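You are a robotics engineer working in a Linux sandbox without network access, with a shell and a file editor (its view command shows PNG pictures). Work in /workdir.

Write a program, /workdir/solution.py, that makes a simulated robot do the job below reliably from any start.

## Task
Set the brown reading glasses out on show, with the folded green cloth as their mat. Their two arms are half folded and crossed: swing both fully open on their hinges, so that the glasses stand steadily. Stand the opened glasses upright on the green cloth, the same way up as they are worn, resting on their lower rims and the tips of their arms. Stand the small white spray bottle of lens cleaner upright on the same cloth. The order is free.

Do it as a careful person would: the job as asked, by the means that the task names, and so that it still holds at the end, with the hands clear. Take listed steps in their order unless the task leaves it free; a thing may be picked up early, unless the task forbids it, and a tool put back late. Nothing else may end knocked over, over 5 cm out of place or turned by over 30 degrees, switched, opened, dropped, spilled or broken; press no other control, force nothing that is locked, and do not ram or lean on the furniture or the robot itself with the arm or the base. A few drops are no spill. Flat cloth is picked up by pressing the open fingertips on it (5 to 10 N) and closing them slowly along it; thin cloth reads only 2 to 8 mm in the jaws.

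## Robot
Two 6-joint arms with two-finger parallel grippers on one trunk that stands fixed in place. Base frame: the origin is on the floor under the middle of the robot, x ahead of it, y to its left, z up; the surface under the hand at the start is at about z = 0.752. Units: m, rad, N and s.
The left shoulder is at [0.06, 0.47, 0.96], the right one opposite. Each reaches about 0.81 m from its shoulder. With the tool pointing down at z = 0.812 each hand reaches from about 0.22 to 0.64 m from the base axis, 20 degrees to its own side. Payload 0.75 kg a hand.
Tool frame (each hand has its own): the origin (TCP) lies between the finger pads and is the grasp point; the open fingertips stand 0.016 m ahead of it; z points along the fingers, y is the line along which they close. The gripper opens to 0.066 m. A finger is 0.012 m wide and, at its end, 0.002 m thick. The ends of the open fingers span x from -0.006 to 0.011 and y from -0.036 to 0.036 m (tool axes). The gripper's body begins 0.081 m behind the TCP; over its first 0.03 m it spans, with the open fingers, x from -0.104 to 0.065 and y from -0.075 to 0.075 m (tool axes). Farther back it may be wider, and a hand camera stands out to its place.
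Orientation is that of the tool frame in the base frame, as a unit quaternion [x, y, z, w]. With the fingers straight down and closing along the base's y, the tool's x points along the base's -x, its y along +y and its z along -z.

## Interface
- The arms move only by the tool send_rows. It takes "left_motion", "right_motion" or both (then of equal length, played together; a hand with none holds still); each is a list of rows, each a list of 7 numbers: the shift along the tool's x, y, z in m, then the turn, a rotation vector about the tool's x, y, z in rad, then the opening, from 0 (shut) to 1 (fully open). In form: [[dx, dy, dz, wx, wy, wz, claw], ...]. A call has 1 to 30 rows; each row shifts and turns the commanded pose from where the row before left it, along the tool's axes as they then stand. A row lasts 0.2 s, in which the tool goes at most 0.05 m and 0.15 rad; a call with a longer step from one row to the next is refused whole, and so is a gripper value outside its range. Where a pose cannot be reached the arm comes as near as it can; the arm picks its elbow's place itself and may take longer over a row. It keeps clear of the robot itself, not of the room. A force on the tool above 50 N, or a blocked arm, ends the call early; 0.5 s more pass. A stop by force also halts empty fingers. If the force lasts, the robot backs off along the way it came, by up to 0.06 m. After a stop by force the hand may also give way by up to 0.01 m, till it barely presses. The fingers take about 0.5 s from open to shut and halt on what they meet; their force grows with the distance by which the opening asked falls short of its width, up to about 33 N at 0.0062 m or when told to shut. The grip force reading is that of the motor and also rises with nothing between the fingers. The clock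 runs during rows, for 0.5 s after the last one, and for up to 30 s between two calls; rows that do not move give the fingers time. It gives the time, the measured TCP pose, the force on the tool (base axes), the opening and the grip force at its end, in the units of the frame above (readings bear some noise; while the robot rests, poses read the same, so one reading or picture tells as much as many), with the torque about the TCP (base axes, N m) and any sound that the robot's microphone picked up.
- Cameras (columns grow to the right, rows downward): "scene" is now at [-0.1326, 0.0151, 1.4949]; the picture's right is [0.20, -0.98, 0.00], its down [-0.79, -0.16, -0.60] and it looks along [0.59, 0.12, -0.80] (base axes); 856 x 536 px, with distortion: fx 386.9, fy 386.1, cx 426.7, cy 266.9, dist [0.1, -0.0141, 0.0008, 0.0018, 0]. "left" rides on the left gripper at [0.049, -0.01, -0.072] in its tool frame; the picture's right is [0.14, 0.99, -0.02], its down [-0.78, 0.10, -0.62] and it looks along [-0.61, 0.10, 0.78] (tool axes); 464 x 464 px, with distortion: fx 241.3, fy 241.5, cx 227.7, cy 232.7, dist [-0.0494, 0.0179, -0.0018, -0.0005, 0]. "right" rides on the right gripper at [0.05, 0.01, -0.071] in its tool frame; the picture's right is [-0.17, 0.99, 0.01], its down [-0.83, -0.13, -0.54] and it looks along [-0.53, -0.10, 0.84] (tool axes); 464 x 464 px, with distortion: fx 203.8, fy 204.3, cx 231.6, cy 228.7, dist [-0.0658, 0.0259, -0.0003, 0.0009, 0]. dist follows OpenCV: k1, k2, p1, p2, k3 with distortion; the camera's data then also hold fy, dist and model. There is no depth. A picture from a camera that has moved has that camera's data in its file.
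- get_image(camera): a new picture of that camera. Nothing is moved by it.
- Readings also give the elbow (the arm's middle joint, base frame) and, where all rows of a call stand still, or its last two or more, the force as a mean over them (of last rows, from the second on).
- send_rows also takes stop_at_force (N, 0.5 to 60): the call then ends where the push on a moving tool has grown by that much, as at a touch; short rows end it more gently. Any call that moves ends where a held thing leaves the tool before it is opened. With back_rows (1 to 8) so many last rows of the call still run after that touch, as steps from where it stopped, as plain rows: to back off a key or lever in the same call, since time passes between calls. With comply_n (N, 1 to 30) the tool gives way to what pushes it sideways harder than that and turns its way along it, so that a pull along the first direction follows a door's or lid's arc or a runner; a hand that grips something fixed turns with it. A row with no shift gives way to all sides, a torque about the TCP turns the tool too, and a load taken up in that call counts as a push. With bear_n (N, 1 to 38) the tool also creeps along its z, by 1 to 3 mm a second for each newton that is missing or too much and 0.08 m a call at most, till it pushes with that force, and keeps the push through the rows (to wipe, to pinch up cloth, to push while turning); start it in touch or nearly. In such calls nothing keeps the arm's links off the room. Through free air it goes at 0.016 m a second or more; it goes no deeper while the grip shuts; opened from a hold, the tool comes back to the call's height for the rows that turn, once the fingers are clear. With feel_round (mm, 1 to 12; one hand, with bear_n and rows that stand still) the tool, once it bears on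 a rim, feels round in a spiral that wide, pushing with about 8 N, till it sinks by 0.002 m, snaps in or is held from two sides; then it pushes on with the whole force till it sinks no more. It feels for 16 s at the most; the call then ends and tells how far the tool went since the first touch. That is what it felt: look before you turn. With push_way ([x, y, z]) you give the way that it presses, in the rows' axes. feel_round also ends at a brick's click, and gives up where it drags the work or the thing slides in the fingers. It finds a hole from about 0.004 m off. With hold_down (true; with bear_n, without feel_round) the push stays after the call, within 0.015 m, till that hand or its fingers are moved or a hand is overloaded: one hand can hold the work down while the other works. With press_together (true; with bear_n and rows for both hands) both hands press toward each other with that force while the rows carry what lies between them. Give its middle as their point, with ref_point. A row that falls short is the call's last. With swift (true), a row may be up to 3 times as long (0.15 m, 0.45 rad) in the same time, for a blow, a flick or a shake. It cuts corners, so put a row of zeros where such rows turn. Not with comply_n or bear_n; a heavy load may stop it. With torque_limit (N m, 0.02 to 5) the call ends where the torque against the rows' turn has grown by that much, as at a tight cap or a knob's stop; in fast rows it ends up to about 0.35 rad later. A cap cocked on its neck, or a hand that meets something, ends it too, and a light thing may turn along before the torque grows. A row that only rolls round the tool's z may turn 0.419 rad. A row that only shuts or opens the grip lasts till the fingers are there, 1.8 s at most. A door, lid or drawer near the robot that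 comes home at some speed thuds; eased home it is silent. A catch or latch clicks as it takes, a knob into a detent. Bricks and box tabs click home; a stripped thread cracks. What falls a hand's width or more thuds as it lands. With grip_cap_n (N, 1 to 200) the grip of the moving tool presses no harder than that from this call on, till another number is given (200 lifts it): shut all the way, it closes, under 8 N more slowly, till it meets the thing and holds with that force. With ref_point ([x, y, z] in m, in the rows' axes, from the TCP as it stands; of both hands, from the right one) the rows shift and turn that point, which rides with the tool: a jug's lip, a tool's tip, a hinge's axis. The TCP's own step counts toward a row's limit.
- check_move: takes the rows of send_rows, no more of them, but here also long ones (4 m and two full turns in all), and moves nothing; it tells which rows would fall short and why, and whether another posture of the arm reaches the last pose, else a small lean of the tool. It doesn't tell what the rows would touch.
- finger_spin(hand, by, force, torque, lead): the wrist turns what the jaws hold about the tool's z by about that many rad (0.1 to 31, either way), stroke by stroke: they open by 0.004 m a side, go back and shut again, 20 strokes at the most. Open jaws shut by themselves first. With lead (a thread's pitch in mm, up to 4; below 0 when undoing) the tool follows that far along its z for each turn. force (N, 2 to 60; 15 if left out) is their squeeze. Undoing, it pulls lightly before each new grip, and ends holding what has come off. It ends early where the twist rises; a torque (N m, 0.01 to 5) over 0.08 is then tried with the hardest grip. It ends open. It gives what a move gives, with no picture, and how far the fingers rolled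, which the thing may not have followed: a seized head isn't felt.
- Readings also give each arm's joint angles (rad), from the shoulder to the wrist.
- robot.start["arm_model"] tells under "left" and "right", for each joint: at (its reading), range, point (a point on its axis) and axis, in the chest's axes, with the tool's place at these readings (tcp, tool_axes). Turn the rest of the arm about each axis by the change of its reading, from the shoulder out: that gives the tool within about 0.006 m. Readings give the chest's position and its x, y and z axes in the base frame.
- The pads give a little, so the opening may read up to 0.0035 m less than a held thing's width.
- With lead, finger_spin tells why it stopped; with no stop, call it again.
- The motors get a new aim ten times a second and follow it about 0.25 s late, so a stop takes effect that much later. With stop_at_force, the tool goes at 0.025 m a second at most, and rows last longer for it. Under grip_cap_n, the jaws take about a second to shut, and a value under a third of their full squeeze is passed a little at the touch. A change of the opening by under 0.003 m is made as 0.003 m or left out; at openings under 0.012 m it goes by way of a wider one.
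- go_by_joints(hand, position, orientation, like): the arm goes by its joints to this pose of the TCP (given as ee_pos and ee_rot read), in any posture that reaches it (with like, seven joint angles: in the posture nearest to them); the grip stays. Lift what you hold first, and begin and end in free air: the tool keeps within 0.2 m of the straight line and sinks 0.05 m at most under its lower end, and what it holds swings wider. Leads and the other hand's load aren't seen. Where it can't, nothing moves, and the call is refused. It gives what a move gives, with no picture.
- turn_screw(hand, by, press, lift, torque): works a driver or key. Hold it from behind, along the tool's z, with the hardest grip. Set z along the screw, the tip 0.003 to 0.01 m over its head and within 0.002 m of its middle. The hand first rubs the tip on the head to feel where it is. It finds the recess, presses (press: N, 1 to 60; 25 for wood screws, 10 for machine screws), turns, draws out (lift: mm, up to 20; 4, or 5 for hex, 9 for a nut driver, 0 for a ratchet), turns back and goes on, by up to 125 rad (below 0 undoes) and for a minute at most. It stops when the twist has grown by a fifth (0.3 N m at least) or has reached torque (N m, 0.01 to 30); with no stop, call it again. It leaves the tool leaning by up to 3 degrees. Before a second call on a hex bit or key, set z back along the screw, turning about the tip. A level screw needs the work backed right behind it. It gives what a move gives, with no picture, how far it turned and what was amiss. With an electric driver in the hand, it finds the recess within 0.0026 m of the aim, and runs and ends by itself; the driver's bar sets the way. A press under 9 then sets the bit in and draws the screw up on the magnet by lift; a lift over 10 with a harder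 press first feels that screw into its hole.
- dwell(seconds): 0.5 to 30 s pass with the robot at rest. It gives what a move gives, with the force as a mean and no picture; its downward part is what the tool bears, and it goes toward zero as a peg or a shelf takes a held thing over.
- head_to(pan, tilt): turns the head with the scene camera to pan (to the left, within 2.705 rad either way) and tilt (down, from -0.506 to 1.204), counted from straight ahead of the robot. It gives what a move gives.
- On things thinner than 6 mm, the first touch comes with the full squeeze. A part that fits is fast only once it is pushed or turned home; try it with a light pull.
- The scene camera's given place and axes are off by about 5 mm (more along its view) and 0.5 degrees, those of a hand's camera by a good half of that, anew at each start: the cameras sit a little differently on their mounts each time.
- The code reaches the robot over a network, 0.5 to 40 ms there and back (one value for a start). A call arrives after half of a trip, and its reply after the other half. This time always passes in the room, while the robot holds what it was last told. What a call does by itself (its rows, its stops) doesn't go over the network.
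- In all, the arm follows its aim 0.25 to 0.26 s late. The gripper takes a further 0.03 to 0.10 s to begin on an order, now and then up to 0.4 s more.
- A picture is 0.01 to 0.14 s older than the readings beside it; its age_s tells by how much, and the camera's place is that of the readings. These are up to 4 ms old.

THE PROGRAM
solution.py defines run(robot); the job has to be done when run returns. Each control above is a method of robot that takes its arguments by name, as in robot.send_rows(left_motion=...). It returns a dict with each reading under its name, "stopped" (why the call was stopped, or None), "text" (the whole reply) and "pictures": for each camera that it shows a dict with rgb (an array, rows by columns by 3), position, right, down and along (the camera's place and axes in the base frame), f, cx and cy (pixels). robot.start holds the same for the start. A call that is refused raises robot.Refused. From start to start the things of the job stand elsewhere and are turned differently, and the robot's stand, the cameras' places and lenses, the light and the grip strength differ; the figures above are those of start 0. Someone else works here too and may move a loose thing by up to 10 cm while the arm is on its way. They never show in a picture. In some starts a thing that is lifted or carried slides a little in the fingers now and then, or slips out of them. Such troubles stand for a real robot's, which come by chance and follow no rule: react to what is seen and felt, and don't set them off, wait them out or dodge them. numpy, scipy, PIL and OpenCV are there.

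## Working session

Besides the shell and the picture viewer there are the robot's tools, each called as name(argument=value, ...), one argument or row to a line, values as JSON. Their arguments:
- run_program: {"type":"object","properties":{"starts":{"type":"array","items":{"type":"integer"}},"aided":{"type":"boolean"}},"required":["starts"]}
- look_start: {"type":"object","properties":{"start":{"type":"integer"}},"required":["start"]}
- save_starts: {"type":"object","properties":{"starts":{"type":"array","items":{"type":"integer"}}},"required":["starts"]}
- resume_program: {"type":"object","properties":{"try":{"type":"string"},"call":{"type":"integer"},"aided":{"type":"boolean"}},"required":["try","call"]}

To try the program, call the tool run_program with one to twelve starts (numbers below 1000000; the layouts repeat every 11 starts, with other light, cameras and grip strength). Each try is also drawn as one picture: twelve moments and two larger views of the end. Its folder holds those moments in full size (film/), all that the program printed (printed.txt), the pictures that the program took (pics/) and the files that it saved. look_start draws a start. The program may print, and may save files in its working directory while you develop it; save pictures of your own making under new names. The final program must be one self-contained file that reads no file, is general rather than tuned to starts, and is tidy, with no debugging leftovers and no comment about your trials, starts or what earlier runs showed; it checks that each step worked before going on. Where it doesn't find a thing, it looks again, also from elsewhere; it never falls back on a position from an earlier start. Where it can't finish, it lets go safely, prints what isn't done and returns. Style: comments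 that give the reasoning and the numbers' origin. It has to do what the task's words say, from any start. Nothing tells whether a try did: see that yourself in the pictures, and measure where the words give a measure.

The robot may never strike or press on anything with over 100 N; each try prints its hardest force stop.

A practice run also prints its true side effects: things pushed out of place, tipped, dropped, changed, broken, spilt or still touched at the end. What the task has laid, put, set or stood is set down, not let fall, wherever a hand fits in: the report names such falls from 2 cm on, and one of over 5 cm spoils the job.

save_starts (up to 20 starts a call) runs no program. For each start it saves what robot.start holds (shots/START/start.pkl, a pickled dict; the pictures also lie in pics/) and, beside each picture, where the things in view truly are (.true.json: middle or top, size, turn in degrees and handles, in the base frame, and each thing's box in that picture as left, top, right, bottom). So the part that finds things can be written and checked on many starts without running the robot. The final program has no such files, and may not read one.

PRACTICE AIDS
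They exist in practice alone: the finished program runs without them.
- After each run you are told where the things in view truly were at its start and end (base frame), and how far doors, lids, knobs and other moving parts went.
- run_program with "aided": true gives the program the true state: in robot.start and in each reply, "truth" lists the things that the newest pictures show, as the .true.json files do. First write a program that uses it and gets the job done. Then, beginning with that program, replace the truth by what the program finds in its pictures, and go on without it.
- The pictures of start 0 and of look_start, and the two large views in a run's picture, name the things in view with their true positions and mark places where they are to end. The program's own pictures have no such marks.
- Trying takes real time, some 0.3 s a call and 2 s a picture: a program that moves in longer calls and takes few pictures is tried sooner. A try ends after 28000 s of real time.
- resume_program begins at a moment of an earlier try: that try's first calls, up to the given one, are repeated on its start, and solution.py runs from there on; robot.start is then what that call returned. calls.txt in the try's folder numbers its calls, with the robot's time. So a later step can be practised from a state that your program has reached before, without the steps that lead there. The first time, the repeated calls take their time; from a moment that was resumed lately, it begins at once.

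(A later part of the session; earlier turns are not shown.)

```bash
cd /workdir && sed -n 280,322p dev/p3_see.py; cat dev/p4_arms.py dev/p5_plan.py
```

```text
# ---------------------------------------------------------------- fitting a shape to a picture

class Fit:
    """A state that explains a picture, and how well it does."""

    def __init__(self, state, free, information, parts, seen, strength):
        self.state, self.free, self.information = state, free, information
        self.parts, self.seen, self.strength = parts, seen, strength
        self.likeness = 1.0
        self.surprise = 0.0  # standard deviations from what was expected

    def share_seen(self, part=None):
        return self.seen.mean() if part is None else self.seen[self.parts == part].mean()

    def support(self, part=None):
        """Mean evidence (0..1) on the visible outline."""
        chosen = self.seen if part is None else self.seen & (self.parts == part)
        return self.strength[chosen].sum() / (chosen.sum() + 2)

    def is_plain(self, share):
        """Whether this share of the outline is in sight and has evidence, on neither side lacking it."""
        return (self.share_seen() > share and self.support() > 0.38 and self.likeness > 0.4
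                and all(self.support(part) > 0.25 for part in (1, 2) if self.seen[self.parts == part].sum() > 15))

    def merit(self):
        """For ranking rivals: how much of the whole outline has clear evidence."""
        return self.likeness * np.where(self.seen, np.minimum(self.strength / 0.55, 1), 0.4).mean()


class Matcher:
    """Lays the outline of one shape on one picture, as seen from the camera pose `eye`."""

    def __init__(self, shape, view, eye, points):
        """`points` are about where the outline will lie; they tell which breadths of wire to expect."""
        self.shape, self.view, self.eye = shape, view, eye
        points = apply(inverse(eye), points)
        octaves = self.octaves(points[view.clear[view.cells(view.pixels(points))] > 0])
        self.finest, self.broadest = np.percentile(octaves, [10, 95]).round().astype(int) if len(octaves) else (0, 0)
        self.maps = np.array([shape.evidence(view, FINEST_WIRE * 2 ** octave) * view.clear
                              for octave in range(self.finest, self.broadest + 1)])
        self.softened = {}
        self.random = np.random.default_rng(0)

# ---------------------------------------------------------------- moving

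class Setback(Exception):
    """A step did not work out; the job looks at how things stand and goes on from there."""


# Friction leaves each joint short of its command by about this much (from the readings).
DEAD_BAND = np.array([0.003, 0.0125, 0.007, 0.003, 0.005, 0.003])


class Arms:
    """Moves the hands to true poses, making up for the believed offsets and for friction."""

    def __init__(self, robot):
        self.robot = robot
        self.read(robot.start)
        self.belief = Belief(self.joints)
        self.lead = {hand: np.zeros(6) for hand in HANDS}  # command less reading, by joint
        self.opening = {hand: FULL_GAP for hand in HANDS}

    def read(self, reply):
        self.reply = reply
        self.tools = {h: pose_of(reply[h + "_ee_pos"], Rotation.from_quat(reply[h + "_ee_rot"]).as_matrix())
                      for h in HANDS}
        self.joints = {h: np.delete(reply[h + "_joint angles"], 2) * JOINT_SIGNS[h] for h in HANDS}
        self.gaps = {h: reply[h + "_finger_gap"] for h in HANDS}

    def true_joints(self, hand):
        return self.belief.true_joints(hand, self.joints[hand])

    def true_tool(self, hand):
        return self.belief.correction(hand, self.joints[hand]) @ self.tools[hand]

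    def room(self, hand, poses):
        """The joints' room at true poses; below 0 they can't be taken."""
        return joint_room(joints_for(hand, poses) - self.belief[hand][:6])

    def picture(self, camera):
        picture = self.robot.get_image(camera=camera)["pictures"][camera]
        view = View(camera, picture, self.joints, self.tools, self.gaps)
        self.belief.begin(view)
        return view

    def turn_head(self, pan, tilt):
        self.read(self.robot.head_to(pan=pan, tilt=tilt))

    def send(self, hand, rows, **options):
        for first in range(0, len(rows), 30):
            try:
                self.read(self.robot.send_rows(**{hand + "_motion": rows[first:first + 30]}, **options))
            except self.robot.Refused as refusal:
                raise Setback(f"a move was refused: {refusal}") from refusal
            if self.reply["stopped"]:
                self.lead[hand] = np.zeros(6)
                raise Setback(f"the {hand} hand was stopped: {self.reply['stopped']}")

    def play(self, hand, path, opening=None):
        """Go through these true joint angles, each joint's command leading it by its dead band."""
        if opening is not None:
            self.opening[hand] = opening
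        resting, lead = joints_for(hand, self.tools[hand]), self.lead[hand]
        command, rows = tool_at(hand, resting + lead), []
        for true in path:
            q = 2 * true - self.belief.true_joints(hand, true)
            moves = abs(q - resting) > 0.002
            lead, resting = np.where(moves, DEAD_BAND * np.sign(q - resting), lead), np.where(moves, q, resting)
            for pose in line(command, tool_at(hand, resting + lead), 0.048, 0.145):
                step = inverse(command) @ pose
                rows.append([*step[:3, 3].tolist(), *vector_of(step[:3, :3]).tolist(), self.opening[hand] / FULL_GAP])
                command = pose
        self.lead[hand] = lead
        self.send(hand, rows)
        miss = inverse(self.tools[hand]) @ command
        if np.linalg.norm(miss[:3, 3]) > 0.04 or np.linalg.norm(vector_of(miss[:3, :3])) > 0.2:
            raise Setback(f"the {hand} hand fell short of its aim")

    def follow(self, hand, poses, opening=None):
        self.play(hand, joints_for(hand, poses), opening)

    def straight(self, hand, pose, step=0.015, opening=None, within=None):
        """Go straight to a pose; with `within`, correct until the fingers are that near to it."""
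        self.follow(hand, line(self.true_tool(hand), pose, step), opening)
        for _ in range(3 if within else 0):
            if np.linalg.norm((self.true_tool(hand) - pose)[:3, 3]) > within:
                self.follow(hand, [pose, pose])

    def grip(self, hand, openings, **options):
        """Take the fingers through these openings, one to a row."""
        self.opening[hand] = float(openings[-1])
        self.send(hand, [[0.0] * 6 + [float(gap) / FULL_GAP] for gap in openings], **options)



# ---------------------------------------------------------------- planning
# Choices are weighed by costs: 0 is ideal, 1 is a real drawback, infinite is ruled out.

CAMERA_IN_TOOL = np.array([0.05, 0.0, -0.072])
CLEAR_SIGHT = unit([-0.24, 0, 1])  # from the camera, midway between the picture's edge and the fingertips
CARRY_HEIGHT = 0.035  # of a thing's foot over the desk: over the cloth, with room for the arms' errors
OVER_GLASSES = 0.072  # the same, to pass over the glasses on the cloth
REGRASP = 2.5  # the cost of having to set a thing down and take it anew
HELD_GAP = {GLASSES: 0.004, BOTTLE: 2 * BOTTLE.RADIUS}
OPEN_GAP = {GLASSES: 0.036, BOTTLE: FULL_GAP}


def in_order(costs):
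    """Indices of the finite costs, the least first."""
    costs = np.asarray(costs)
    return [i for i in np.argsort(costs) if np.isfinite(costs[i])]


def penalty(room, wanted, least=0.0):
    """0 where there is the wanted room, rising to 1 at the least that will do, infinite below that."""
    return np.where(room < least, np.inf, np.clip((wanted - room) / (wanted - least), 0, None) ** 2)


def grid_of(*values):
    return np.array(list(itertools.product(*values)))


def level_poses(x, y, z, yaw):
    poses = np.tile(np.eye(4), (len(yaw), 1, 1))
    poses[:, 0, 3], poses[:, 1, 3], poses[:, 2, 3] = x, y, z
    poses[:, :3, :3] = Rotation.from_rotvec(np.outer(yaw, UP)).as_matrix()
    return poses


def block_gap(balls, *outside):
    """The least distance of balls from a block, given how far their centres lie outside each of its faces."""
    outside = np.array(outside)
    return (np.linalg.norm(np.maximum(outside, 0), axis=0) + np.minimum(outside.max(axis=0), 0)
            - balls[..., 3]).min(axis=-1)


class Chart:
    """The cheapest ways on which a hand can carry a thing level, over a grid of places and yaws.

    `poses` begins with the goals that were asked for and ends with the start."""
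    STEP, TURN = 0.03, 15 * DEG

    def __init__(self, planner, shape, hand, hold, start, goals=(), height=CARRY_HEIGHT):
        self.hand, self.hold = hand, hold
        self.strain_at = lambda poses: planner.strain(shape, hand, hold, poses)
        x, y, yaw = grid_of(np.arange(0.21, 0.8, self.STEP), np.arange(-0.72, 0.73, self.STEP),
                            np.arange(0, 2 * np.pi - 0.01, self.TURN)).T
        grid = level_poses(x, y, planner.desk + height, yaw)
        self.poses = np.array([*goals, *grid[planner.arms.room(hand, grid @ hold) > 0], start])
        self.strain = self.strain_at(self.poses)
        self.strain[-1] = min(self.strain[-1], 2)
        # In these measures, neighbours on the grid lie 1 apart.
        spots = np.column_stack([self.poses[:, :2, 3] / self.STEP, self.poses[:, :2, 0] / self.TURN])
        a, b = cKDTree(spots).query_pairs(1.75, output_type="ndarray").T
        joints = joints_for(hand, self.poses @ hold)
        swing = abs(joints[a] - joints[b]).max(axis=1)
        effort = 0.02 * (np.linalg.norm(spots[a] - spots[b], axis=1) + swing) * (1 + 2 * (self.strain[a] + self.strain[b]))
        good = np.isfinite(effort) & (swing < 0.7)  # more than that is a flip of the wrist
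        graph = csr_matrix((effort[good] + 1e-9, (a[good], b[good])), shape=(len(spots),) * 2)
        way, self.before = dijkstra(graph, directed=False, indices=len(spots) - 1, return_predecessors=True)
        self.costs = way + self.strain

    def way_to(self, index):
        """Tool poses from the start to this one of the poses, with corners cut where that does no harm."""
        nodes = [index]
        while self.before[nodes[0]] >= 0:
            nodes.insert(0, self.before[nodes[0]])
        way = [self.poses[-1]]
        while len(nodes) > 1:
            for ahead in range(len(nodes) - 1, 0, -1):
                leg = np.array(line(self.poses[nodes[0]], self.poses[nodes[ahead]], 0.018, 0.09))
                swing = abs(np.diff(joints_for(self.hand, [way[-1], *leg] @ self.hold), axis=0)).max()
                if swing < 0.3 and self.strain_at(leg).max() < self.strain[nodes[:ahead + 1]].max() + 0.05:
                    break
            way, nodes = [*way, *leg], nodes[ahead:]
        return way @ self.hold


class Planner:
    """Chooses poses and ways from what is believed; it moves nothing."""

    def __init__(self, arms):
        self.arms, self.belief = arms, arms.belief
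        self.found_at = {}  # where glasses and bottle stood first: the desk is free round these places

    @property
    def desk(self):
        return self.belief["desk"][0]

    def pose(self, shape):
        return self.belief.pose(shape.name, self.arms)

    def size(self, shape):
        return self.belief[shape.name][6]

    def hold_of(self, shape, hand):
        """The tool's pose in the axes of the thing it holds."""
        return inverse(self.pose(shape)) @ self.arms.true_tool(hand)

    # ------------------------------------------------------------ keeping clear

    def thing_balls(self, but=None):
        return np.vstack([np.zeros((0, 4))] + [moved_balls(self.pose(s), s.balls(self.belief[s.name]))
                                               for s in (GLASSES, BOTTLE) if s is not but and s.name in self.belief])

    def arm_now(self, hand):
        return arm_balls(hand, self.arms.true_tool(hand), self.arms.gaps[hand])

    def clearance(self, balls, obstacles):
        """The least distance of an arm's balls from the robot's plate, the desk and other balls."""
        x, _, z, radius = np.moveaxis(balls, -1, 0)
        desk = (z - radius - self.desk - 0.005)[..., FINGER_BALLS:].min(axis=-1)
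        return np.min([block_gap(balls, x - PLATFORM_EDGE, z - PLATFORM_TOP), desk, ball_gap(balls, obstacles)], axis=0)

    def crowding(self, balls):
        """The cost of nearing the crowded part of the desk.

        Behind the things and off to their sides stand cases and gadgets up to 0.1 high,
        and a shelf overhangs from 0.22 up."""
        x, y, z, _ = np.moveaxis(balls, -1, 0)
        places = np.array(list(self.found_at.values()) or [[0.5, 0.0]])
        far, middle = places.mean(axis=0)
        aside = np.ptp(places[:, 1]) / 2 + 0.19 - abs(y - middle)
        gap = np.min([block_gap(balls, far + 0.1 - x, z - self.desk - 0.09),
                      block_gap(balls, far - 0.13 - x, aside, z - self.desk - 0.1),
                      block_gap(balls, far + 0.06 - x, self.desk + 0.22 - z)], axis=0)
        return (np.clip(0.025 - gap, 0, None) / 0.025) ** 2

    def hazard(self, hand, poses, gap, obstacles, wanted=0.03, least=0.005):
        balls = arm_balls(hand, poses, gap)
        return (penalty(self.arms.room(hand, poses), 0.12) + penalty(self.clearance(balls, obstacles), wanted, least)
                + self.crowding(balls))

    def strain(self, shape, hand, hold, poses):
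        """What speaks against holding a thing at these poses."""
        obstacles, balls = self.thing_balls(but=shape), moved_balls(poses, shape.balls(self.belief[shape.name]))
        plate = block_gap(balls, balls[..., 0] - PLATFORM_EDGE)
        return (self.hazard(hand, poses @ hold, HELD_GAP[shape] + 0.02, obstacles) + self.crowding(balls)
                + penalty(np.minimum(ball_gap(balls, obstacles), plate), 0.035, 0.008))

    def swing(self, hand, pose, gap):
        """Joint angles that take an empty hand to a pose, arching as high as it takes to stay clear."""
        start, end = self.arms.true_joints(hand), joints_for(hand, pose)
        obstacles = np.vstack([self.thing_balls(), self.arm_now(OTHER[hand])])
        ways = []
        for first, last, aside in itertools.product((0, 0.12, 0.25, 0.45), (0, 0.12, 0.25, 0.45), (0, 0.3)):
            inward = aside * JOINT_SIGNS[hand][0]  # away from the shelf
            corners = [start, start + [inward, -first, 0, 0, 0, 0], end + [inward, -last, 0, 0, 0, 0], end]
            corners[1:3] = np.clip(corners[1:3], np.minimum(JOINT_LOW, start), np.maximum(JOINT_HIGH, start))
            path = np.vstack([np.linspace(a, b, int(np.linalg.norm((b - a) * [1.8, 1.8, 1.3, 1, 1, 1]) / 0.13) + 2)[1:]
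                              for a, b in zip(corners, corners[1:])])
            balls = arm_balls(hand, [tool_at(hand, q) for q in path], gap)
            risk = (np.clip(0.05 - self.clearance(balls, obstacles), 0, None) / 0.02) ** 2 + self.crowding(balls)
            ways.append((risk.max() + 0.1 * risk.sum() + 0.3 * (first + last + 2 * aside), path))
        return min(ways, key=lambda way: way[0])[1]

    def viewpoint(self, hand, target, distance, prefer=None, shun=()):
        """Cost and pose of a hand for a look at a point: near the pose `prefer`, away from the places `shun`."""
        way = heading(target - SHOULDER[hand])
        grid = grid_of((-0.8, -0.4, 0, 0.4, 0.8), (0.1, 0.3, 0.5, 0.7, 0.9), np.arange(-2.5, 2.6, 0.5), (1, 1.25, 1.6))
        poses = np.array([pose_of(target, leaning(way + turn, lean, roll))
                          @ pose_of(-CAMERA_IN_TOOL - CLEAR_SIGHT * distance * farther)
                          for turn, lean, roll, farther in grid])
        prefer = self.arms.true_tool(hand) if prefer is None else prefer
        other = self.arm_now(OTHER[hand])
        eyes = poses[:, :3, :3] @ CAMERA_IN_TOOL + poses[:, :3, 3]
        sight = np.stack([np.column_stack([target + t * (eyes - target), np.zeros(len(eyes))]) for t in (0.4, 0.6)], axis=1)
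        costs = (2 * self.hazard(hand, poses, FULL_GAP, np.vstack([self.thing_balls(), other]), 0.06, 0.025)
                 + np.clip(self.desk + 0.14 - poses[:, 2, 3], 0, None) / 0.02  # over a bottle, wherever it stands
                 + np.clip(0.04 - ball_gap(sight, other), 0, None) / 0.02
                 + 3 * (grid[:, 3] - 1) + 4 * abs(unit(eyes - target)[:, 2] - 0.82)  # aslant, so that heights show
                 + 0.3 * abs(joints_for(hand, poses) - joints_for(hand, prefer)).sum(axis=1))
        for place in shun:
            costs += np.clip(0.12 - np.linalg.norm(eyes - place, axis=1), 0, None) / 0.02
        return costs.min(), poses[costs.argmin()]

    # ------------------------------------------------------------ places

    def on_cloth(self, points):
        """How far points lie inside the cloth's edge."""
        corners = CLOTH.CORNERS[:5, :2] * self.size(CLOTH)
        inward = unit(np.roll(corners, -1, axis=0) - corners)[:, ::-1] * [1, -1]
        return (apply(inverse(self.pose(CLOTH)), points)[..., :2] @ inward.T - (corners * inward).sum(axis=1)).min(axis=-1)

    def margin(self, shape, poses):
        """How far all that a thing stands on lies inside the cloth's edge."""
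        feet = moved_balls(poses, shape.FEET * self.size(shape))
        return (self.on_cloth(feet[..., :3]) - feet[..., 3]).min(axis=-1)

    def goals(self, shape):
        """Poses at which the thing could stand on the cloth, and their costs."""
        cloth = self.pose(CLOTH)
        x, y, z = cloth[:3, 3] + UP * CLOTH.TOP * self.size(CLOTH)
        yaws = heading(cloth[:3, 0]) + np.arange(0, 360, 5) * DEG
        if shape is GLASSES:
            # Opened, they are nearly as long as the cloth, so each yaw has one best place.
            dx, dy = grid_of(*[np.linspace(-0.021, 0.021, 29)] * 2).T
            poses = np.array([level_poses(x + dx, y + dy, z, np.full(len(dx), yaw)) for yaw in yaws])
            poses = poses @ pose_of(-GLASSES.FEET[:, :3].mean(axis=0) * self.size(shape))
            margins = self.margin(shape, poses)
            return poses[np.arange(len(yaws)), margins.argmax(axis=1)], (margins.max() - margins.max(axis=1)) / 0.002
        dx, dy = grid_of(*[np.linspace(-0.04, 0.04, 17)] * 2).T
        poses = level_poses(x + dx, y + dy, z, 0 * dx)
        apart = ball_gap(moved_balls(poses, shape.balls(self.belief[shape.name])), self.thing_balls(but=shape))
        best = (np.minimum(self.margin(shape, poses), apart) - 0.1 * np.hypot(dx, dy)).argmax()
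        return level_poses(x + dx[best], y + dy[best], z, yaws), np.zeros(len(yaws))

    def to_cloth(self, shape, hand, hold, start):
        """Cost, chart and goal's index for taking a held thing to above its place on the cloth."""
        goals, costs = self.goals(shape)
        costs = np.where(costs < REGRASP, costs, np.inf)
        plans = []
        for height in (CARRY_HEIGHT, OVER_GLASSES) if shape is BOTTLE else (CARRY_HEIGHT,):
            chart = Chart(self, shape, hand, hold, start, shifted(goals, UP * (height - CLOTH.TOP)), height)
            total = costs + chart.costs[:len(goals)] + (height - CARRY_HEIGHT) / 0.05
            plans.append((total.min(), chart, total.argmin()))
        return min(plans, key=lambda plan: plan[0])

    def to_spare_place(self, shape, hand, yaw):
        """Chart and index of a bare place on the desk, as near as may be to where both hands reach well."""
        chart = Chart(self, shape, hand, self.hold_of(shape, hand), self.pose(shape))
        balls = moved_balls(chart.poses, shape.balls(self.belief[shape.name]))
        off_cloth = -(self.on_cloth(balls[..., :3]) + balls[..., 3]).max(axis=1)
        down = shifted(chart.poses, -UP * CARRY_HEIGHT) @ chart.hold
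        costs = (chart.costs + np.clip((0.02 if shape is GLASSES else 0.09) - off_cloth, 0, None) / 0.005
                 + np.minimum(self.hazard(hand, down, OPEN_GAP[shape], self.thing_balls(but=shape)), 20)
                 + np.linalg.norm((chart.poses[:, :2, 3] - [0.35, 0]) * [1.5, 1], axis=1) / 0.08
                 + abs(np.sin(heading(chart.poses[:, :3, 0].T) - yaw)))
        return chart, costs.argmin()

    # ------------------------------------------------------------ grasps

    def grasps(self, shape, to_open):
        """Families of like holds (tool poses in the thing's axes), each with the holds' costs."""
        size = self.size(shape)
        if shape is GLASSES:
            # Across the bridge. Leaning out of the lenses' plane tips the glasses. Leaning within
            # it is harmless, and makes room for the other hand if an arm is to be opened.
            across = np.arange(-24, 25, 4)
            for along, roll in itertools.product((-46, -36, -18, 0, 18, 36, 46), (0, np.pi)):
                yield (np.array([pose_of(GLASSES.BRIDGE * size, rot_x(a * DEG) @ leaning(0, along * DEG, roll)) for a in across]),
                       ((abs(along) - 38 * to_open) / 38) ** 2 + abs(across / 10) ** 1.5
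                       + max(along * np.cos(roll) / 55, 0) ** 2)  # from the underside the camera sees little
            return
        # Round the upper body, above the centre of mass and below the pump, with the jaws level.
        up = self.pose(shape)[2, :3]
        ways = np.arange(0, 360, 15) * DEG if up[2] > 0.7 else [heading(-up)]
        for lean in (15, 30, 45, 60):
            yield (np.array([pose_of(UP * 0.045 * size + 0.004 * up, leaning(way, lean * DEG)) for way in ways]),
                   np.full(len(ways), ((lean - 30) / 30) ** 2))

    def lifted(self, pose, hold):
        """The pose of a grasped thing once it is raised and turned upright about the fingers."""
        tool, axis = pose @ hold, pose[:3, 2]
        turn = rot_of(unit(np.cross(axis, UP)) * np.arccos(np.clip(axis[2], -1, 1)))
        pose = pose_of(tool[:3, 3], turn @ tool[:3, :3]) @ inverse(hold)
        return shifted(pose, UP * (self.desk + CARRY_HEIGHT - pose[2, 3]))

    def choose_grasp(self, shape, hands, part=None):
        """The hand and hold that serve best for all that follows; `part` is an arm to be opened first."""
        pose, obstacles = self.pose(shape), self.thing_balls(but=shape)
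        choices = []
        for hand in hands:
            for holds, costs in self.grasps(shape, part is not None):
                costs = costs + np.max([self.hazard(hand, poses, OPEN_GAP[shape], obstacles) for poses in (
                    pose @ holds, backed(pose @ holds, 0.07), [self.lifted(pose, hold) @ hold for hold in holds])], axis=0)
                choices.append((costs.min(), hand, holds[costs.argmin()]))
        best, least = None, np.inf
        for cost, hand, hold in sorted(choices, key=lambda choice: choice[0])[:10]:
            start = self.lifted(pose, hold)
            if cost < least:
                cost += min(self.to_cloth(shape, hand, hold, start)[0], REGRASP / 2 if part else REGRASP)
            if cost < least and part:
                cost += min(self.to_push(part, hand, hold, start)[0], 3 * REGRASP)
            if cost < least:
                best, least = (hand, hold), cost
        if best is None:
            raise Setback(f"no hand reaches the {shape.name}")
        return best

    # ------------------------------------------------------------ opening an arm of the glasses

    def push_path(self, part, axes, length, beyond):
        """Poses, in the glasses' axes, of shut fingers that open an arm by pushing at this length from its hinge.

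        They are: above the arms, down inside this one, five round the hinge to the stop and
        `beyond` (m) farther, off the arm again, and above. `axes` may hold many tool orientations."""
        state, side = self.belief["glasses"], GLASSES.SIDES[part]
        size, fold = state[6], max(state[6 + part], 0)
        hinge = (GLASSES.HINGE * [side, 1, 1] - UP * np.interp(length, *GLASSES.ARM[:, ::2].T)) * size
        # Where the fingers' four outer edges cross the level of the TCP, which is that of the arm.
        corners = np.vstack([c[1::2] for c in finger_corners(0.0)]) @ np.swapaxes(axes, -1, -2)
        tips, roots = corners[..., [0, 1, 4, 5], :], corners[..., [2, 3, 6, 7], :]
        section = tips + (roots - tips) * np.clip(tips[..., 2:] / (tips - roots)[..., 2:], 0, 1)

        def inside(angle, distance):
            outward, along = rot_z(side * angle)[:, 0] * side, rot_z(side * angle)[:, 1]
            poses = np.tile(np.eye(4), axes.shape[:-2] + (1, 1))
            poses[..., :3, :3] = axes
            poses[..., :3, 3] = (hinge + along * length * size
                                 - outward * ((section @ outward).max(axis=-1, keepdims=True) + distance))
            return poses

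        arc = [inside(fold * (1 - t), -beyond * t) for t in np.linspace(0, 1, 5)]
        poses = [inside(fold, 0.007), *arc, inside(0, 0.012)]
        return np.stack([backed(poses[0], 0.055), *poses, backed(poses[-1], 0.055)], axis=-3)

    def pushes(self, part, hold):
        """The pushes that keep best clear of the holding hand and the other arm: key poses, lengths and costs."""
        state = self.belief["glasses"]
        axes = np.array([leaning(*angles) for angles in grid_of(range(-195, 16, 15), (30, 38, 45, 52), range(0, 360, 15)) * DEG])
        lengths = np.array([0.5, 0.57, 0.65, 0.74])  # beyond these the arm curves down
        paths = np.concatenate([self.push_path(part, axes, length, 0.004)[:, [0, 1, 4, 6, 8]] for length in lengths])
        lengths, balls = np.repeat(lengths, len(axes)), hand_balls(paths[:, 1:4], 0.0)
        wire = GLASSES.bent(state[None], GLASSES.arm_points(3 - part, np.linspace(0, 1, 16)), np.full(16, 3 - part))
        wire = np.column_stack([wire[0] * state[6], np.zeros(16)])
        costs = (3 * penalty(ball_gap(balls, hand_balls(hold, HELD_GAP[GLASSES])).min(axis=1), 0.035, 0.008)
                 + 2 * penalty(ball_gap(balls[:, :, :FINGER_BALLS], wire).min(axis=1), 0.012, 0.001)
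                 + 2 * (1 + paths[:, 0, 2, 2]) + lengths.max() - lengths)  # steep fingers and a long lever
        best = in_order(costs)[:120]
        return paths[best], lengths[best], costs[best]

    def to_push(self, part, holder, hold, start):
        """Cost, chart and index of where to hold the glasses, and the other hand's axes and length for the push."""
        pusher, chart = OTHER[holder], Chart(self, GLASSES, holder, hold, start)
        paths, lengths, costs = self.pushes(part, hold)
        best = (np.inf, chart, None, None, None)
        between_hands = np.where(abs(chart.poses[:, 1, 3]) < 0.2, chart.costs, np.inf)
        for index in in_order(between_hands) if len(paths) else []:
            if chart.costs[index] + costs[0] > best[0]:
                break
            poses = chart.poses[index] @ paths
            totals = chart.costs[index] + costs + penalty(self.arms.room(pusher, poses).min(axis=1), 0.22, 0.05)
            for i in in_order(totals)[:2]:
                if totals[i] < best[0] and np.ptp(joints_for(pusher, poses[i]), axis=0).max() < 1.2:
                    obstacles = np.vstack([self.thing_balls(but=GLASSES),
                                           arm_balls(holder, chart.poses[index] @ hold, HELD_GAP[GLASSES])[-6:]])
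                    total = totals[i] + self.hazard(pusher, poses[i], 0.0, obstacles).max()
                    if total < best[0]:
                        best = (total, chart, index, paths[i, 0, :3, :3], lengths[i])
        return best
```

```bash
cd /workdir && cat dev/p6_job.py; cat dev/tail.py
```

```text
# ---------------------------------------------------------------- finding the things

# Out of the scene camera's way: high, near the own shoulder, fingers down.
PARKED = {"left": np.array([-0.25, -0.35, 1.75, 0, 1.55, 0]), "right": np.array([0.25, -0.35, 1.75, 0, 1.55, 0])}
THINGS = (CLOTH, GLASSES, BOTTLE)
VIEW_DISTANCE = {CLOTH: 0.29, GLASSES: 0.24, BOTTLE: 0.23}  # at which each fills the picture above the fingers


class Lookout:
    """Finds the things with the scene camera, and measures them with the hands' cameras."""

    def __init__(self, arms, planner):
        self.arms, self.belief, self.planner = arms, arms.belief, planner
        self.lost = set(THINGS)

    def travel(self, hand, pose, opening=None):
        self.arms.play(hand, self.planner.swing(hand, pose, max(self.arms.gaps[hand], opening or 0)), opening)

    def park(self, *hands):
        for hand in hands:
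            if abs(self.arms.true_joints(hand) - PARKED[hand]).max() > 0.15:
                self.travel(hand, tool_at(hand, PARKED[hand]))

    def view_of(self, target, distance, hands=HANDS, prefer=None, shun=()):
        """A picture of a point, by whichever of these hands has the best view; None if none has any."""
        if len(hands) > 1:
            hands = sorted(hands, key=lambda hand: np.linalg.norm(target - SHOULDER[hand]))
        for hand in hands:
            if len(hands) > 1:
                self.park(OTHER[hand])
            cost, pose = self.planner.viewpoint(hand, target, distance, prefer, shun)
            if np.isfinite(cost):
                self.travel(hand, pose, FULL_GAP)
                return self.arms.picture(hand)
        return None

    def middle(self, shape):
        return apply(self.planner.pose(shape), shape.MIDDLE * self.planner.size(shape))

    def see(self, shape, view, share=0.25):
        """Fit a thing where it is expected, and learn from it if at least this share of it is in plain sight."""
        fit = self.belief.match(shape, view)
        if not (fit.is_plain(share) and fit.surprise < 5.5):
            return None
        self.belief.accept(shape, view, fit)
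        return fit

    def look(self, shape, hands=HANDS, prefer=None):
        """Measure a thing from close by, from another side if the first picture does not show it."""
        tried = []
        for _ in range(2):
            view = self.view_of(self.middle(shape), VIEW_DISTANCE[shape], hands, prefer, tried)
            if view is None:
                break
            if shape is CLOTH and shape in self.lost:
                self.turn_cloth(view)
            fit = self.see(shape, view, 0.5)
            if fit and all(fit.share_seen(part) > 0.4 for part in (GLASSES.SIDES if shape is GLASSES else ())):
                return view
            tried.append(self.belief.eye(view)[:3, 3])
        self.lose(shape)

    def lose(self, shape):
        self.lost.add(shape)
        raise Setback(f"the {shape.name}: not where expected")

    def turn_cloth(self, view):
        """From afar the cloth's four sides look alike; settle which is which."""
        index, merits = self.belief.at["cloth"][3], []
        self.belief.loosen("cloth", [0.002, 0.002, 0, 1.5 * DEG, 0, 0, 0.01])
        for _ in range(4):
            merits.append(self.belief.match(CLOTH, view).support())
            self.belief.x[index] += np.pi / 2
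        self.belief.x[index] += np.pi / 2 * np.argmax(merits)

    def footing(self, shape, inside):
        """Height over the desk mat, its uncertainty and that of the tilt, for a thing whose points lie so far inside the cloth."""
        if shape is CLOTH or np.max(inside) < -0.01:
            return (-0.0017 if shape is CLOTH else -0.0005), 0.001, 0.5 * DEG  # the bare wood is 2 mm under the mat
        top = self.belief["cloth"][2] + CLOTH.TOP * self.planner.size(CLOTH) - self.planner.desk
        return (top, 0.0015, 1.5 * DEG) if np.min(inside) > 0 else (top / 2, top / 2, 4 * DEG)

    def rest(self, shape):
        """Tell the filter that a thing rests on the desk or the cloth."""
        state, at = self.belief[shape.name], self.belief.at
        inside = 0 if shape is CLOTH else self.planner.on_cloth(apply(state_pose(state), shape.balls(state)[:, :3]))
        height, give, tilt = self.footing(shape, inside)
        lying = state[5] > 1
        resting = [height + lying * BOTTLE.RADIUS * state[6], 0, lying * np.pi / 2]
        self.belief.learn_zero(lambda x: x[at[shape.name][[2, 4, 5]]] - resting - [x[at["desk"][0]], 0, 0], [give, tilt, tilt])

    def search(self, shape, view, around=None):
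        """Fits of a thing anywhere on the desk, or near a point; the best first."""
        belief, eye = self.belief, self.belief.eye(view)
        step = SEARCH_STEP * (0.4 if shape is BOTTLE else 1)  # the bottle is narrow
        places = np.mgrid[0.2:0.85:step, -0.8:0.8:step, 0:1].reshape(3, -1).T + UP * self.planner.desk
        height, give, tilt = 0.0, 0.001, 0.01
        if around is not None:
            places = places[np.linalg.norm(places[:, :2] - around[:2], axis=1) < 0.15]
            height, give, _ = self.footing(shape, 0 if shape is CLOTH else self.planner.on_cloth(places))
            tilt = 0.06  # a hand's camera may still be that far off
        like, sizes = np.r_[np.zeros(6), shape.EXTRA], shape.SIZES
        sigma = np.r_[0.008, 0.008, give, 0.1, tilt, tilt, np.array(shape.EXTRA_SIGMA) / 2]
        matcher = Matcher(shape, view, eye, places)
        fits = []
        if shape.name in belief:
            like[6:], sizes = belief[shape.name][6:], [self.planner.size(shape)]
            sigma[6:] = np.maximum(sigma[6:] / 2, belief.sigma(shape.name)[6:])
            for yaw in np.arange(0, 360, 15) * DEG if shape is BOTTLE else ():  # it may have fallen over
                lying = like + [0, 0, 0, yaw, 0, np.pi / 2, 0]
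                fits += matcher.search(places + UP * (height + BOTTLE.RADIUS * like[6]), lying, sizes, 1, sigma, 2)
        fits += matcher.search(places + UP * height, like, sizes, shape.YAWS, sigma, 24)
        return sorted(fits, key=lambda fit: -fit.merit())

    def adopt(self, shape, view, fit):
        """Believe a thing to rest where a search has found it."""
        belief, name = self.belief, shape.name
        if name not in belief:
            belief.reset(name, np.r_[fit.state[:6], shape.EXTRA], np.r_[np.ones(6), shape.EXTRA_SIGMA])
            # Desk and things are scaled together, the things by some percent more.
            belief.learn_zero(lambda x: x[belief.at[name][6]] / shape.EXTRA[0] - x[belief.at["desk"]] / 0.754,
                              [0.07 if shape is GLASSES else 0.03])
        belief.reset(name, fit.state[:6], [0.1, 0.1, 0.1, 0.3, 0.3, 0.3], slice(6))
        self.rest(shape)
        belief.accept(shape, view, fit)

    def scene_fits(self, shape, pan):
        """A scene picture, and the best fits in it at three different places."""
        self.park(*HANDS)
        self.arms.turn_head(pan, 0.87)  # this tilt centres the desk
        view, fits = self.arms.picture("scene"), []
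        for fit in self.search(shape, view):
            if fit.merit() > 0.4 and all(np.linalg.norm(fit.state[:2] - other.state[:2]) > 0.025 for other in fits):
                fits.append(fit)
        return view, fits[:3]

    def leads(self, shape):
        """Pictures and fits that may show a lost thing, the likeliest first."""
        def from_close(places):
            for place in places:
                place = np.r_[place[:2], self.planner.desk]
                view = self.view_of(place, 0.3)
                for fit in self.search(shape, view, place)[:1] if view else ():
                    if fit.is_plain(0.4):
                        yield view, fit

        if shape.name in self.belief:
            yield from from_close([self.middle(shape)])
        for pan in (0.0, 0.4):
            view, fits = self.scene_fits(shape, pan)
            yield from ((view, fit) for fit in fits)
        yield from from_close([fit.state for fit in fits] + list(grid_of((0.33, 0.53), (0.1, 0.3, 0.5, -0.1, -0.3))))

    def find(self, shape):
        """Follow the leads until a close look bears one out."""
        for view, fit in self.leads(shape):
            before = self.belief.copy()
            self.adopt(shape, view, fit)
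            try:
                self.look(shape)
            except Setback:
                self.belief.restore(before)
                continue
            self.lost.discard(shape)
            if shape is not CLOTH:
                self.planner.found_at.setdefault(shape, self.middle(shape)[:2])
            return True
        return False


# ---------------------------------------------------------------- the job

FULLY_OPEN = 2.5 * DEG  # a fold is measured to about 0.7 degrees
GRIP_FORCE = 15  # N: holds the bridge against a push on an arm, and does not crush frame or bottle
# What a held thing may have slid and turned in the fingers between two looks, and what at the worst.
CREEP = np.array([0.002, 0.002, 0.002, 0.04, 0.05, 0.05])
SLIDE = np.array([0.006, 0.006, 0.008, 0.12, 0.2, 0.2])


class Job:
    def __init__(self, robot):
        self.arms = Arms(robot)
        self.belief = self.arms.belief
        self.planner = Planner(self.arms)
        self.lookout = Lookout(self.arms, self.planner)
        self.spare_yaws = itertools.cycle(np.array([90, 45, 135, 0]) * DEG)  # another each time, lest a dead end repeat

    # ------------------------------------------------------------ how things stand

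    def folded_arms(self, limit):
        """The arms that are not yet open. The less folded one lies on top of the other, so it comes first."""
        folds = self.belief["glasses"][7:]
        return [int(i) + 1 for i in np.argsort(folds) if folds[i] > limit]

    def stands_on_cloth(self, shape):
        pose = self.planner.pose(shape)
        return (shape.name not in self.belief.holder and pose[2, 2] > np.cos(8 * DEG)
                and self.planner.margin(shape, pose) > 0)

    def undone(self):
        if self.lookout.lost:
            return [f"the {shape.name} could not be found" for shape in THINGS if shape in self.lookout.lost]
        checks = ((not self.folded_arms(2 * FULLY_OPEN), "the glasses are not fully open"),
                  (self.stands_on_cloth(GLASSES), "the glasses do not stand on the cloth"),
                  (self.stands_on_cloth(BOTTLE), "the bottle does not stand on the cloth"))
        return [words for done, words in checks if not done]

    def check_hold(self, shape, hand):
        """See how the thing sits in the fingers; the picture, or None if it is not there."""
        view = self.arms.picture(hand)
        for change in (CREEP, SLIDE):
            self.belief.loosen(shape.name, change)
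            if abs(self.arms.gaps[hand] - HELD_GAP[shape]) < 0.014 and self.lookout.see(shape, view, 0.2):
                return view
        return None

    def must_hold(self, shape, hand):
        return self.check_hold(shape, hand) or self.lookout.lose(shape)

    # ------------------------------------------------------------ picking up and setting down

    def pick_up(self, shape, part=None):
        arms, planner, lookout = self.arms, self.planner, self.lookout
        hand, hold = planner.choose_grasp(shape, HANDS, part)
        lookout.park(OTHER[hand])
        lookout.look(shape, [hand], prefer=planner.pose(shape) @ hold)
        # Each look on the way in sharpens the aim, and shows whether someone has moved the thing.
        lookout.travel(hand, backed(planner.pose(shape) @ hold, 0.06 if shape is GLASSES else 0.095), FULL_GAP)
        lookout.see(shape, arms.picture(hand)) or lookout.lose(shape)
        arms.straight(hand, backed(planner.pose(shape) @ hold, 0.045), opening=OPEN_GAP[shape])
        arms.straight(hand, planner.pose(shape) @ hold, 0.012, within=0.0015)
        lookout.see(shape, arms.picture(hand)) or lookout.lose(shape)
        arms.grip(hand, np.r_[np.linspace(OPEN_GAP[shape], HELD_GAP[shape] + 0.006, 4), 0, 0, 0, 0], grip_cap_n=GRIP_FORCE)
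        self.belief.hand_over(shape.name, arms, hand)
        self.belief.loosen(shape.name, SLIDE / 2)  # the pads square it up
        arms.straight(hand, shifted(arms.true_tool(hand), UP * 0.025), 0.01)
        self.must_hold(shape, hand)
        hold = planner.hold_of(shape, hand)
        if planner.pose(shape)[2, 2] < 0.7:
            arms.straight(hand, planner.lifted(planner.pose(shape), hold) @ hold)
        return hand

    def release(self, shape, hand):
        self.belief.hand_over(shape.name, self.arms, None)
        self.belief.loosen(shape.name, [0.003, 0.003, 0.005, 0.04, 0.05, 0.05])
        self.arms.grip(hand, np.minimum(self.arms.gaps[hand] + np.array([0.004, 0.008, 0.012, 0.02, 0.03]), FULL_GAP))

    def withdraw(self, hand):
        """Back a low hand out along its fingers."""
        tool = self.arms.true_tool(hand)
        if tool[2, 3] < self.planner.desk + 0.13:
            way = np.array(line(tool, backed(tool, 0.09), 0.015))
            self.arms.follow(hand, way[np.minimum.accumulate(self.arms.room(hand, way)) > -0.15])

    def put_down(self, shape, hand, goal):
        hold = self.planner.hold_of(shape, hand)
        self.arms.straight(hand, shifted(goal, UP * 0.012) @ hold, 0.008, within=0.0015)
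        self.arms.straight(hand, goal @ hold, 0.004)
        self.release(shape, hand)
        self.lookout.rest(shape)
        self.withdraw(hand)
        self.lookout.see(CLOTH, self.lookout.look(shape, [hand]), 0.4)

    def set_aside(self, shape, hand):
        """Set a held thing on the bare desk, where it can be taken with a better hold or by the other hand."""
        self.lookout.park(OTHER[hand])
        chart, index = self.planner.to_spare_place(shape, hand, next(self.spare_yaws))
        self.arms.follow(hand, chart.way_to(index))
        self.must_hold(shape, hand)
        self.put_down(shape, hand, shifted(self.planner.lifted(chart.poses[index], chart.hold), -UP * (CARRY_HEIGHT + 0.002)))

    def stand_on_cloth(self, shape, hand):
        planner, lookout = self.planner, self.lookout
        lookout.park(OTHER[hand])
        cost, chart, index = planner.to_cloth(shape, hand, planner.hold_of(shape, hand), planner.pose(shape))
        if not np.isfinite(cost):
            self.set_aside(shape, hand)
            return
        self.arms.follow(hand, chart.way_to(index))
        lookout.see(CLOTH, self.must_hold(shape, hand))
        self.put_down(shape, hand, planner.goals(shape)[0][index])

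    # ------------------------------------------------------------ opening the glasses

    def open_arm(self, part, holder, beyond):
        """Swing an arm of the held glasses open with the other hand's shut fingers; False if there is no way to."""
        arms, planner, lookout, pusher = self.arms, self.planner, self.lookout, OTHER[holder]
        cost, chart, index, axes, length = planner.to_push(part, holder, planner.hold_of(GLASSES, holder), planner.pose(GLASSES))
        if not np.isfinite(cost):
            return False

        def path():
            return planner.pose(GLASSES) @ planner.push_path(part, axes, length, beyond)

        way = chart.way_to(index)
        if ball_gap(arm_balls(holder, way, 0.0), planner.arm_now(pusher)).min() < 0.025:
            lookout.park(pusher)
        arms.follow(holder, way)
        self.must_hold(GLASSES, holder)
        lookout.look(GLASSES, [pusher], prefer=path()[0])
        lookout.travel(pusher, path()[0], 0.0)
        self.belief.loosen("glasses", CREEP / 2)
        lookout.see(GLASSES, arms.picture(pusher)) or lookout.lose(GLASSES)
        _, inside, *arc, off, above = path()
        arms.straight(pusher, backed(inside, 0.03), within=0.003)
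        arms.straight(pusher, inside, 0.01)
        arms.follow(pusher, [pose for a, b in zip([inside] + arc, arc) for pose in line(a, b, 0.006)])
        arms.straight(pusher, arc[-1], within=0.0015)
        arms.follow(pusher, line(arc[-1], off, 0.006) + line(off, above))
        # The arm may now stand anywhere between its old fold and the stop.
        fold = self.belief["glasses"][6 + part]
        self.belief.reset("glasses", fold / 4, fold / 3 + 3 * DEG, 6 + part)
        self.belief.loosen("glasses", np.r_[CREEP, 0, 0.04, 0.04])
        lookout.look(GLASSES, [pusher])
        return True

    def set_out_glasses(self):
        folded = self.folded_arms(FULLY_OPEN)
        holder = self.pick_up(GLASSES, folded[0] if folded else None)
        for part in folded:
            # Past the stop, the pads and the soft wrist give way; push farther only if that was not enough.
            for beyond in (0.003, 0.006):
                if part in self.folded_arms(FULLY_OPEN) and not self.open_arm(part, holder, beyond):
                    break
            if part in self.folded_arms(2 * FULLY_OPEN):
                self.set_aside(GLASSES, holder)
                return
        self.stand_on_cloth(GLASSES, holder)

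    # ------------------------------------------------------------ the whole

    def free_hands(self):
        """After a setback: get both hands empty and clear, without letting anything fall."""
        holders = {self.belief.holder[s.name][0]: s for s in THINGS if s.name in self.belief.holder}
        for hand in HANDS:
            if hand not in holders:
                self.withdraw(hand)
        for hand, shape in holders.items():
            if self.check_hold(shape, hand):
                self.lookout.lost.discard(shape)
                self.set_aside(shape, hand)
            else:
                self.lookout.lost.add(shape)
                self.let_go(shape, hand)

    def let_go(self, shape, hand):
        """Open a hand, first lowering it if anything may still be between its fingers."""
        if self.arms.gaps[hand] > 0.001:
            drop = self.planner.pose(shape)[2, 3] - self.planner.desk - CLOTH.TOP
            self.arms.straight(hand, shifted(self.arms.true_tool(hand), -UP * max(drop, 0)), 0.006)
        self.release(shape, hand)
        self.withdraw(hand)

    def next_step(self):
        """Do the next thing that is not done; True when nothing is left that can be done."""
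        for shape in THINGS:
            if shape in self.lookout.lost and not self.lookout.find(shape):
                return True
        if self.folded_arms(2 * FULLY_OPEN) or not self.stands_on_cloth(GLASSES):
            # The glasses need the whole cloth; the bottle then goes between their arms.
            if self.planner.on_cloth(self.lookout.middle(BOTTLE)) > -0.04:
                self.set_aside(BOTTLE, self.pick_up(BOTTLE))
            else:
                self.set_out_glasses()
        elif not self.stands_on_cloth(BOTTLE):
            self.stand_on_cloth(BOTTLE, self.pick_up(BOTTLE))
        else:
            self.belief.loosen("glasses", np.r_[CREEP, 0, 0.05, 0.05])
            view = self.lookout.look(GLASSES)
            for shape in (CLOTH, BOTTLE):
                self.lookout.see(shape, view, 0.4) or self.lookout.look(shape)
            return not self.undone()
        return False

    def run(self):
        upset = False
        for _ in range(24):
            try:
                if upset:
                    self.free_hands()
                upset = False
                if self.next_step():
                    break
            except Setback as setback:
                print("Setback:", setback)
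                upset = True
        try:
            for shape in THINGS:
                if shape.name in self.belief.holder:
                    self.let_go(shape, self.belief.holder[shape.name][0])
            self.free_hands()
            self.lookout.park(*HANDS)
        except Setback as setback:
            print("The hands could not be parked:", setback)
        print("Not done: " + "; ".join(self.undone()) if self.undone() else "Done.")


def run(robot):
    Job(robot).run()


# ======== development hooks (not part of the final program)
import pickle as _pk, time as _time, traceback as _tb
def _true_state(T,name):
    if name=='glasses':
        l,r=T['reading glasses left temple'],T['reading glasses right temple']
        a,b=np.array(l['pivot']),np.array(r['pivot']); D=np.linalg.norm(a-b); X=unit(a-b); Z=np.array(l['axis']); Z=unit(Z-X*(Z@X))
        R=np.c_[X,np.cross(Z,X),Z]@rot_x(1.4*DEG)
        return np.r_[pose_state(pose_of((a+b)/2-R@[0,-.3,.231]*D,R),np.zeros(6)),D,l['now']*DEG,r['now']*DEG]
    if name=='bottle':
        b=T['spray bottle']; return np.r_[b['centre'][:2],b['foot_top_z'][0],0,0,b['tilt']*DEG,max(b['size'])/.083]
    c=T['folded cleaning cloth']; k=np.array(c['corners'])[:,:2]; e1=(k[1]-k[0]+k[2]-k[3])/2; e2=(k[2]-k[1]+k[3]-k[0])/2
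    if np.linalg.norm(e1)>np.linalg.norm(e2): e1,e2=e2,e1
    s=(np.linalg.norm(e1)+np.linalg.norm(e2))/(.1486+.167)
    return np.r_[k.mean(0),c['centre'][2]-.01*s,heading(e1),0,0,s]
import builtins as _b
_trace=None
def print(*a,**k):
    global _trace
    if 'file' in k: return _b.print(*a,**k)
    if _trace is None: _trace=open('trace.txt','w')
    _b.print(*a,file=_trace,flush=True); t=str(a[0])
    if not t.startswith((' ','#')) or '!!' in t: _b.print(*([f'@{_spy.n}'] if t.startswith('Setb') else []),*a)
def _f(v,n=1): return '['+' '.join(f'{a:.{n}f}' for a in np.ravel(v))+']'
def _fs(d,n=0):
    d=np.array(d); return _f(np.r_[d[:3]*1e3,wrap(d[3:6])/DEG,d[6]*(1e3 if len(d)>7 else 100),d[7:]/DEG],n)
class _Spy:
    def __init__(s,r): s.r=r; s.start=r.start; s.Refused=r.Refused; s.last=r.start; s.log=[]; s.truth={}; s.n=0; s.calls=open('moves.txt','w')
    def __getattr__(s,k):
        def call(**kw):
            s.n+=1; rep=getattr(s.r,k)(**kw)
            if k=='get_image':
                s.truth={t['name']:t for t in rep.get('truth') or []}; c=kw['camera']; B=_job.belief
                s.log.append(dict(cam=c,n=s.n,pic=dict(rep['pictures'][c]),truth=s.truth,belief=(B.x.copy(),B.cov.copy(),dict(B.at),dict(B.holder)),read={k:v for k,v in s.last.items() if k not in('pictures','text','truth')}))
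            elif 'left_ee_pos' in rep:
                s.last=rep
                extra=[l for l in rep['text'].split('\n') if not l.startswith(('left_','right_','time_s','chest','head','left joints','right joints','stops so far'))]
                if extra: print(f'#{s.n} !!',extra)
                for h in HANDS:
                    if h+'_motion' in kw: print(s.n,rep['time_s'],h,len(kw[h+'_motion']),rep[h+'_ee_pos'],rep[h+'_joint angles'],'F',rep[h+'_wrist_force'],'gap',rep[h+'_finger_gap'],rep[h+'_grasp_force'],'other',rep[OTHER[h]+'_finger_gap'],file=s.calls,flush=True)
            return rep
        return call
def _wrap(cls,name,after=None):
    f=getattr(cls,name,None)
    if f is None: return
    def g(self,*a,**k):
        if after is None: print(f"#{_spy.n} t={_spy.last['time_s']:.0f} {name}",*[getattr(x,'name',x) for x in a if isinstance(x,(str,int,np.integer,Shape))])
        r=f(self,*a,**k)
        if after: after(self,a,r)
        return r
    setattr(cls,name,g)
def _acc(B,a,r):
    sh,v=a[0],a[1]; st=np.r_[pose_state(B.pose(sh.name,v),np.zeros(6)),B[sh.name][6:]]; o='      ok '+_fs(st)
    try:
        t=_true_state(_spy.truth,sh.name); d=st-t
        if sh is CLOTH: d[3]=wrap(2*d[3])/2
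        if sh is BOTTLE: d[3]=0
        o+=' err '+_fs(d,1)+(' fold '+_f(t[7:]/DEG) if sh is GLASSES else '')
    except KeyError: pass
    print(o)
def _mat(B,a,f):
    print(f"   #{_spy.n} {a[1].camera[0]}:{a[0].name} sup {f.support():.2f} seen {f.share_seen():.2f} sur {f.surprise:.1f} L{f.likeness:.2f}",_f([f.support(p) for p in np.unique(f.parts)],2),'gaps',_f([a[1].gaps[h]*1e3 for h in HANDS]))
    _spy.log[-1].setdefault('fits',[]).append((a[0].name,f.state,B.eye(a[1]))); _spy.log[-1].setdefault('before',[]).append((B.x.copy(),B.cov.astype('float64'),dict(B.at),dict(B.holder)))
_wrap(Belief,'accept',_acc); _wrap(Belief,'match',_mat)
_wrap(Lookout,'search',lambda s,a,r: print(f'   #{_spy.n} search',a[0].name,a[1].camera,[f'{f.merit():.2f}/{f.support():.2f}@'+_f(f.state[:2],2)+'L'*int(f.state[5]>1) for f in r[:3]]))
_wrap(Planner,'to_push',lambda s,a,r: print('   push',a[1],f'{r[0]:.2f}',*([] if r[2] is None else [_f(r[1].poses[r[2]][:3,3],2),round(heading(r[1].poses[r[2]][:3,0])/DEG),'z',_f(r[3][:,2],2),'x',_f(r[3][:,0],2),r[4]])))
_wrap(Planner,'to_cloth',lambda s,a,r: print('   cloth',a[1],f'{r[0]:.2f}',_f(a[2][:3,2],2),f'h{r[1].poses[-2][2,3]-s.desk:.3f}'))
_wrap(Planner,'choose_grasp',lambda s,a,r: print('   grasp',r[0],'z',_f(r[1][:3,2],2),'x',_f(r[1][:3,0],2)))
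for _n in ('pick_up','open_arm','stand_on_cloth','put_down','free_hands','set_aside','let_go'): _wrap(Job,_n)
_wrap(Lookout,'find')
def run(robot):
    global _spy,_job
    _spy=_Spy(robot); t=_time.process_time()
    try: _job=Job(_spy); _job.run()
    except Exception: print(_tb.format_exc()[-900:])
    print('cpu',round(_time.process_time()-t),'desk',round(_job.planner.desk,4),*[_f(_job.belief[h][:6]/DEG) for h in HANDS])
    for e in _spy.log: e['pic']['rgb']=cv2.imencode('.png',e['pic']['rgb'])[1]
    _pk.dump(_spy.log,open('log.pkl','wb'))
```

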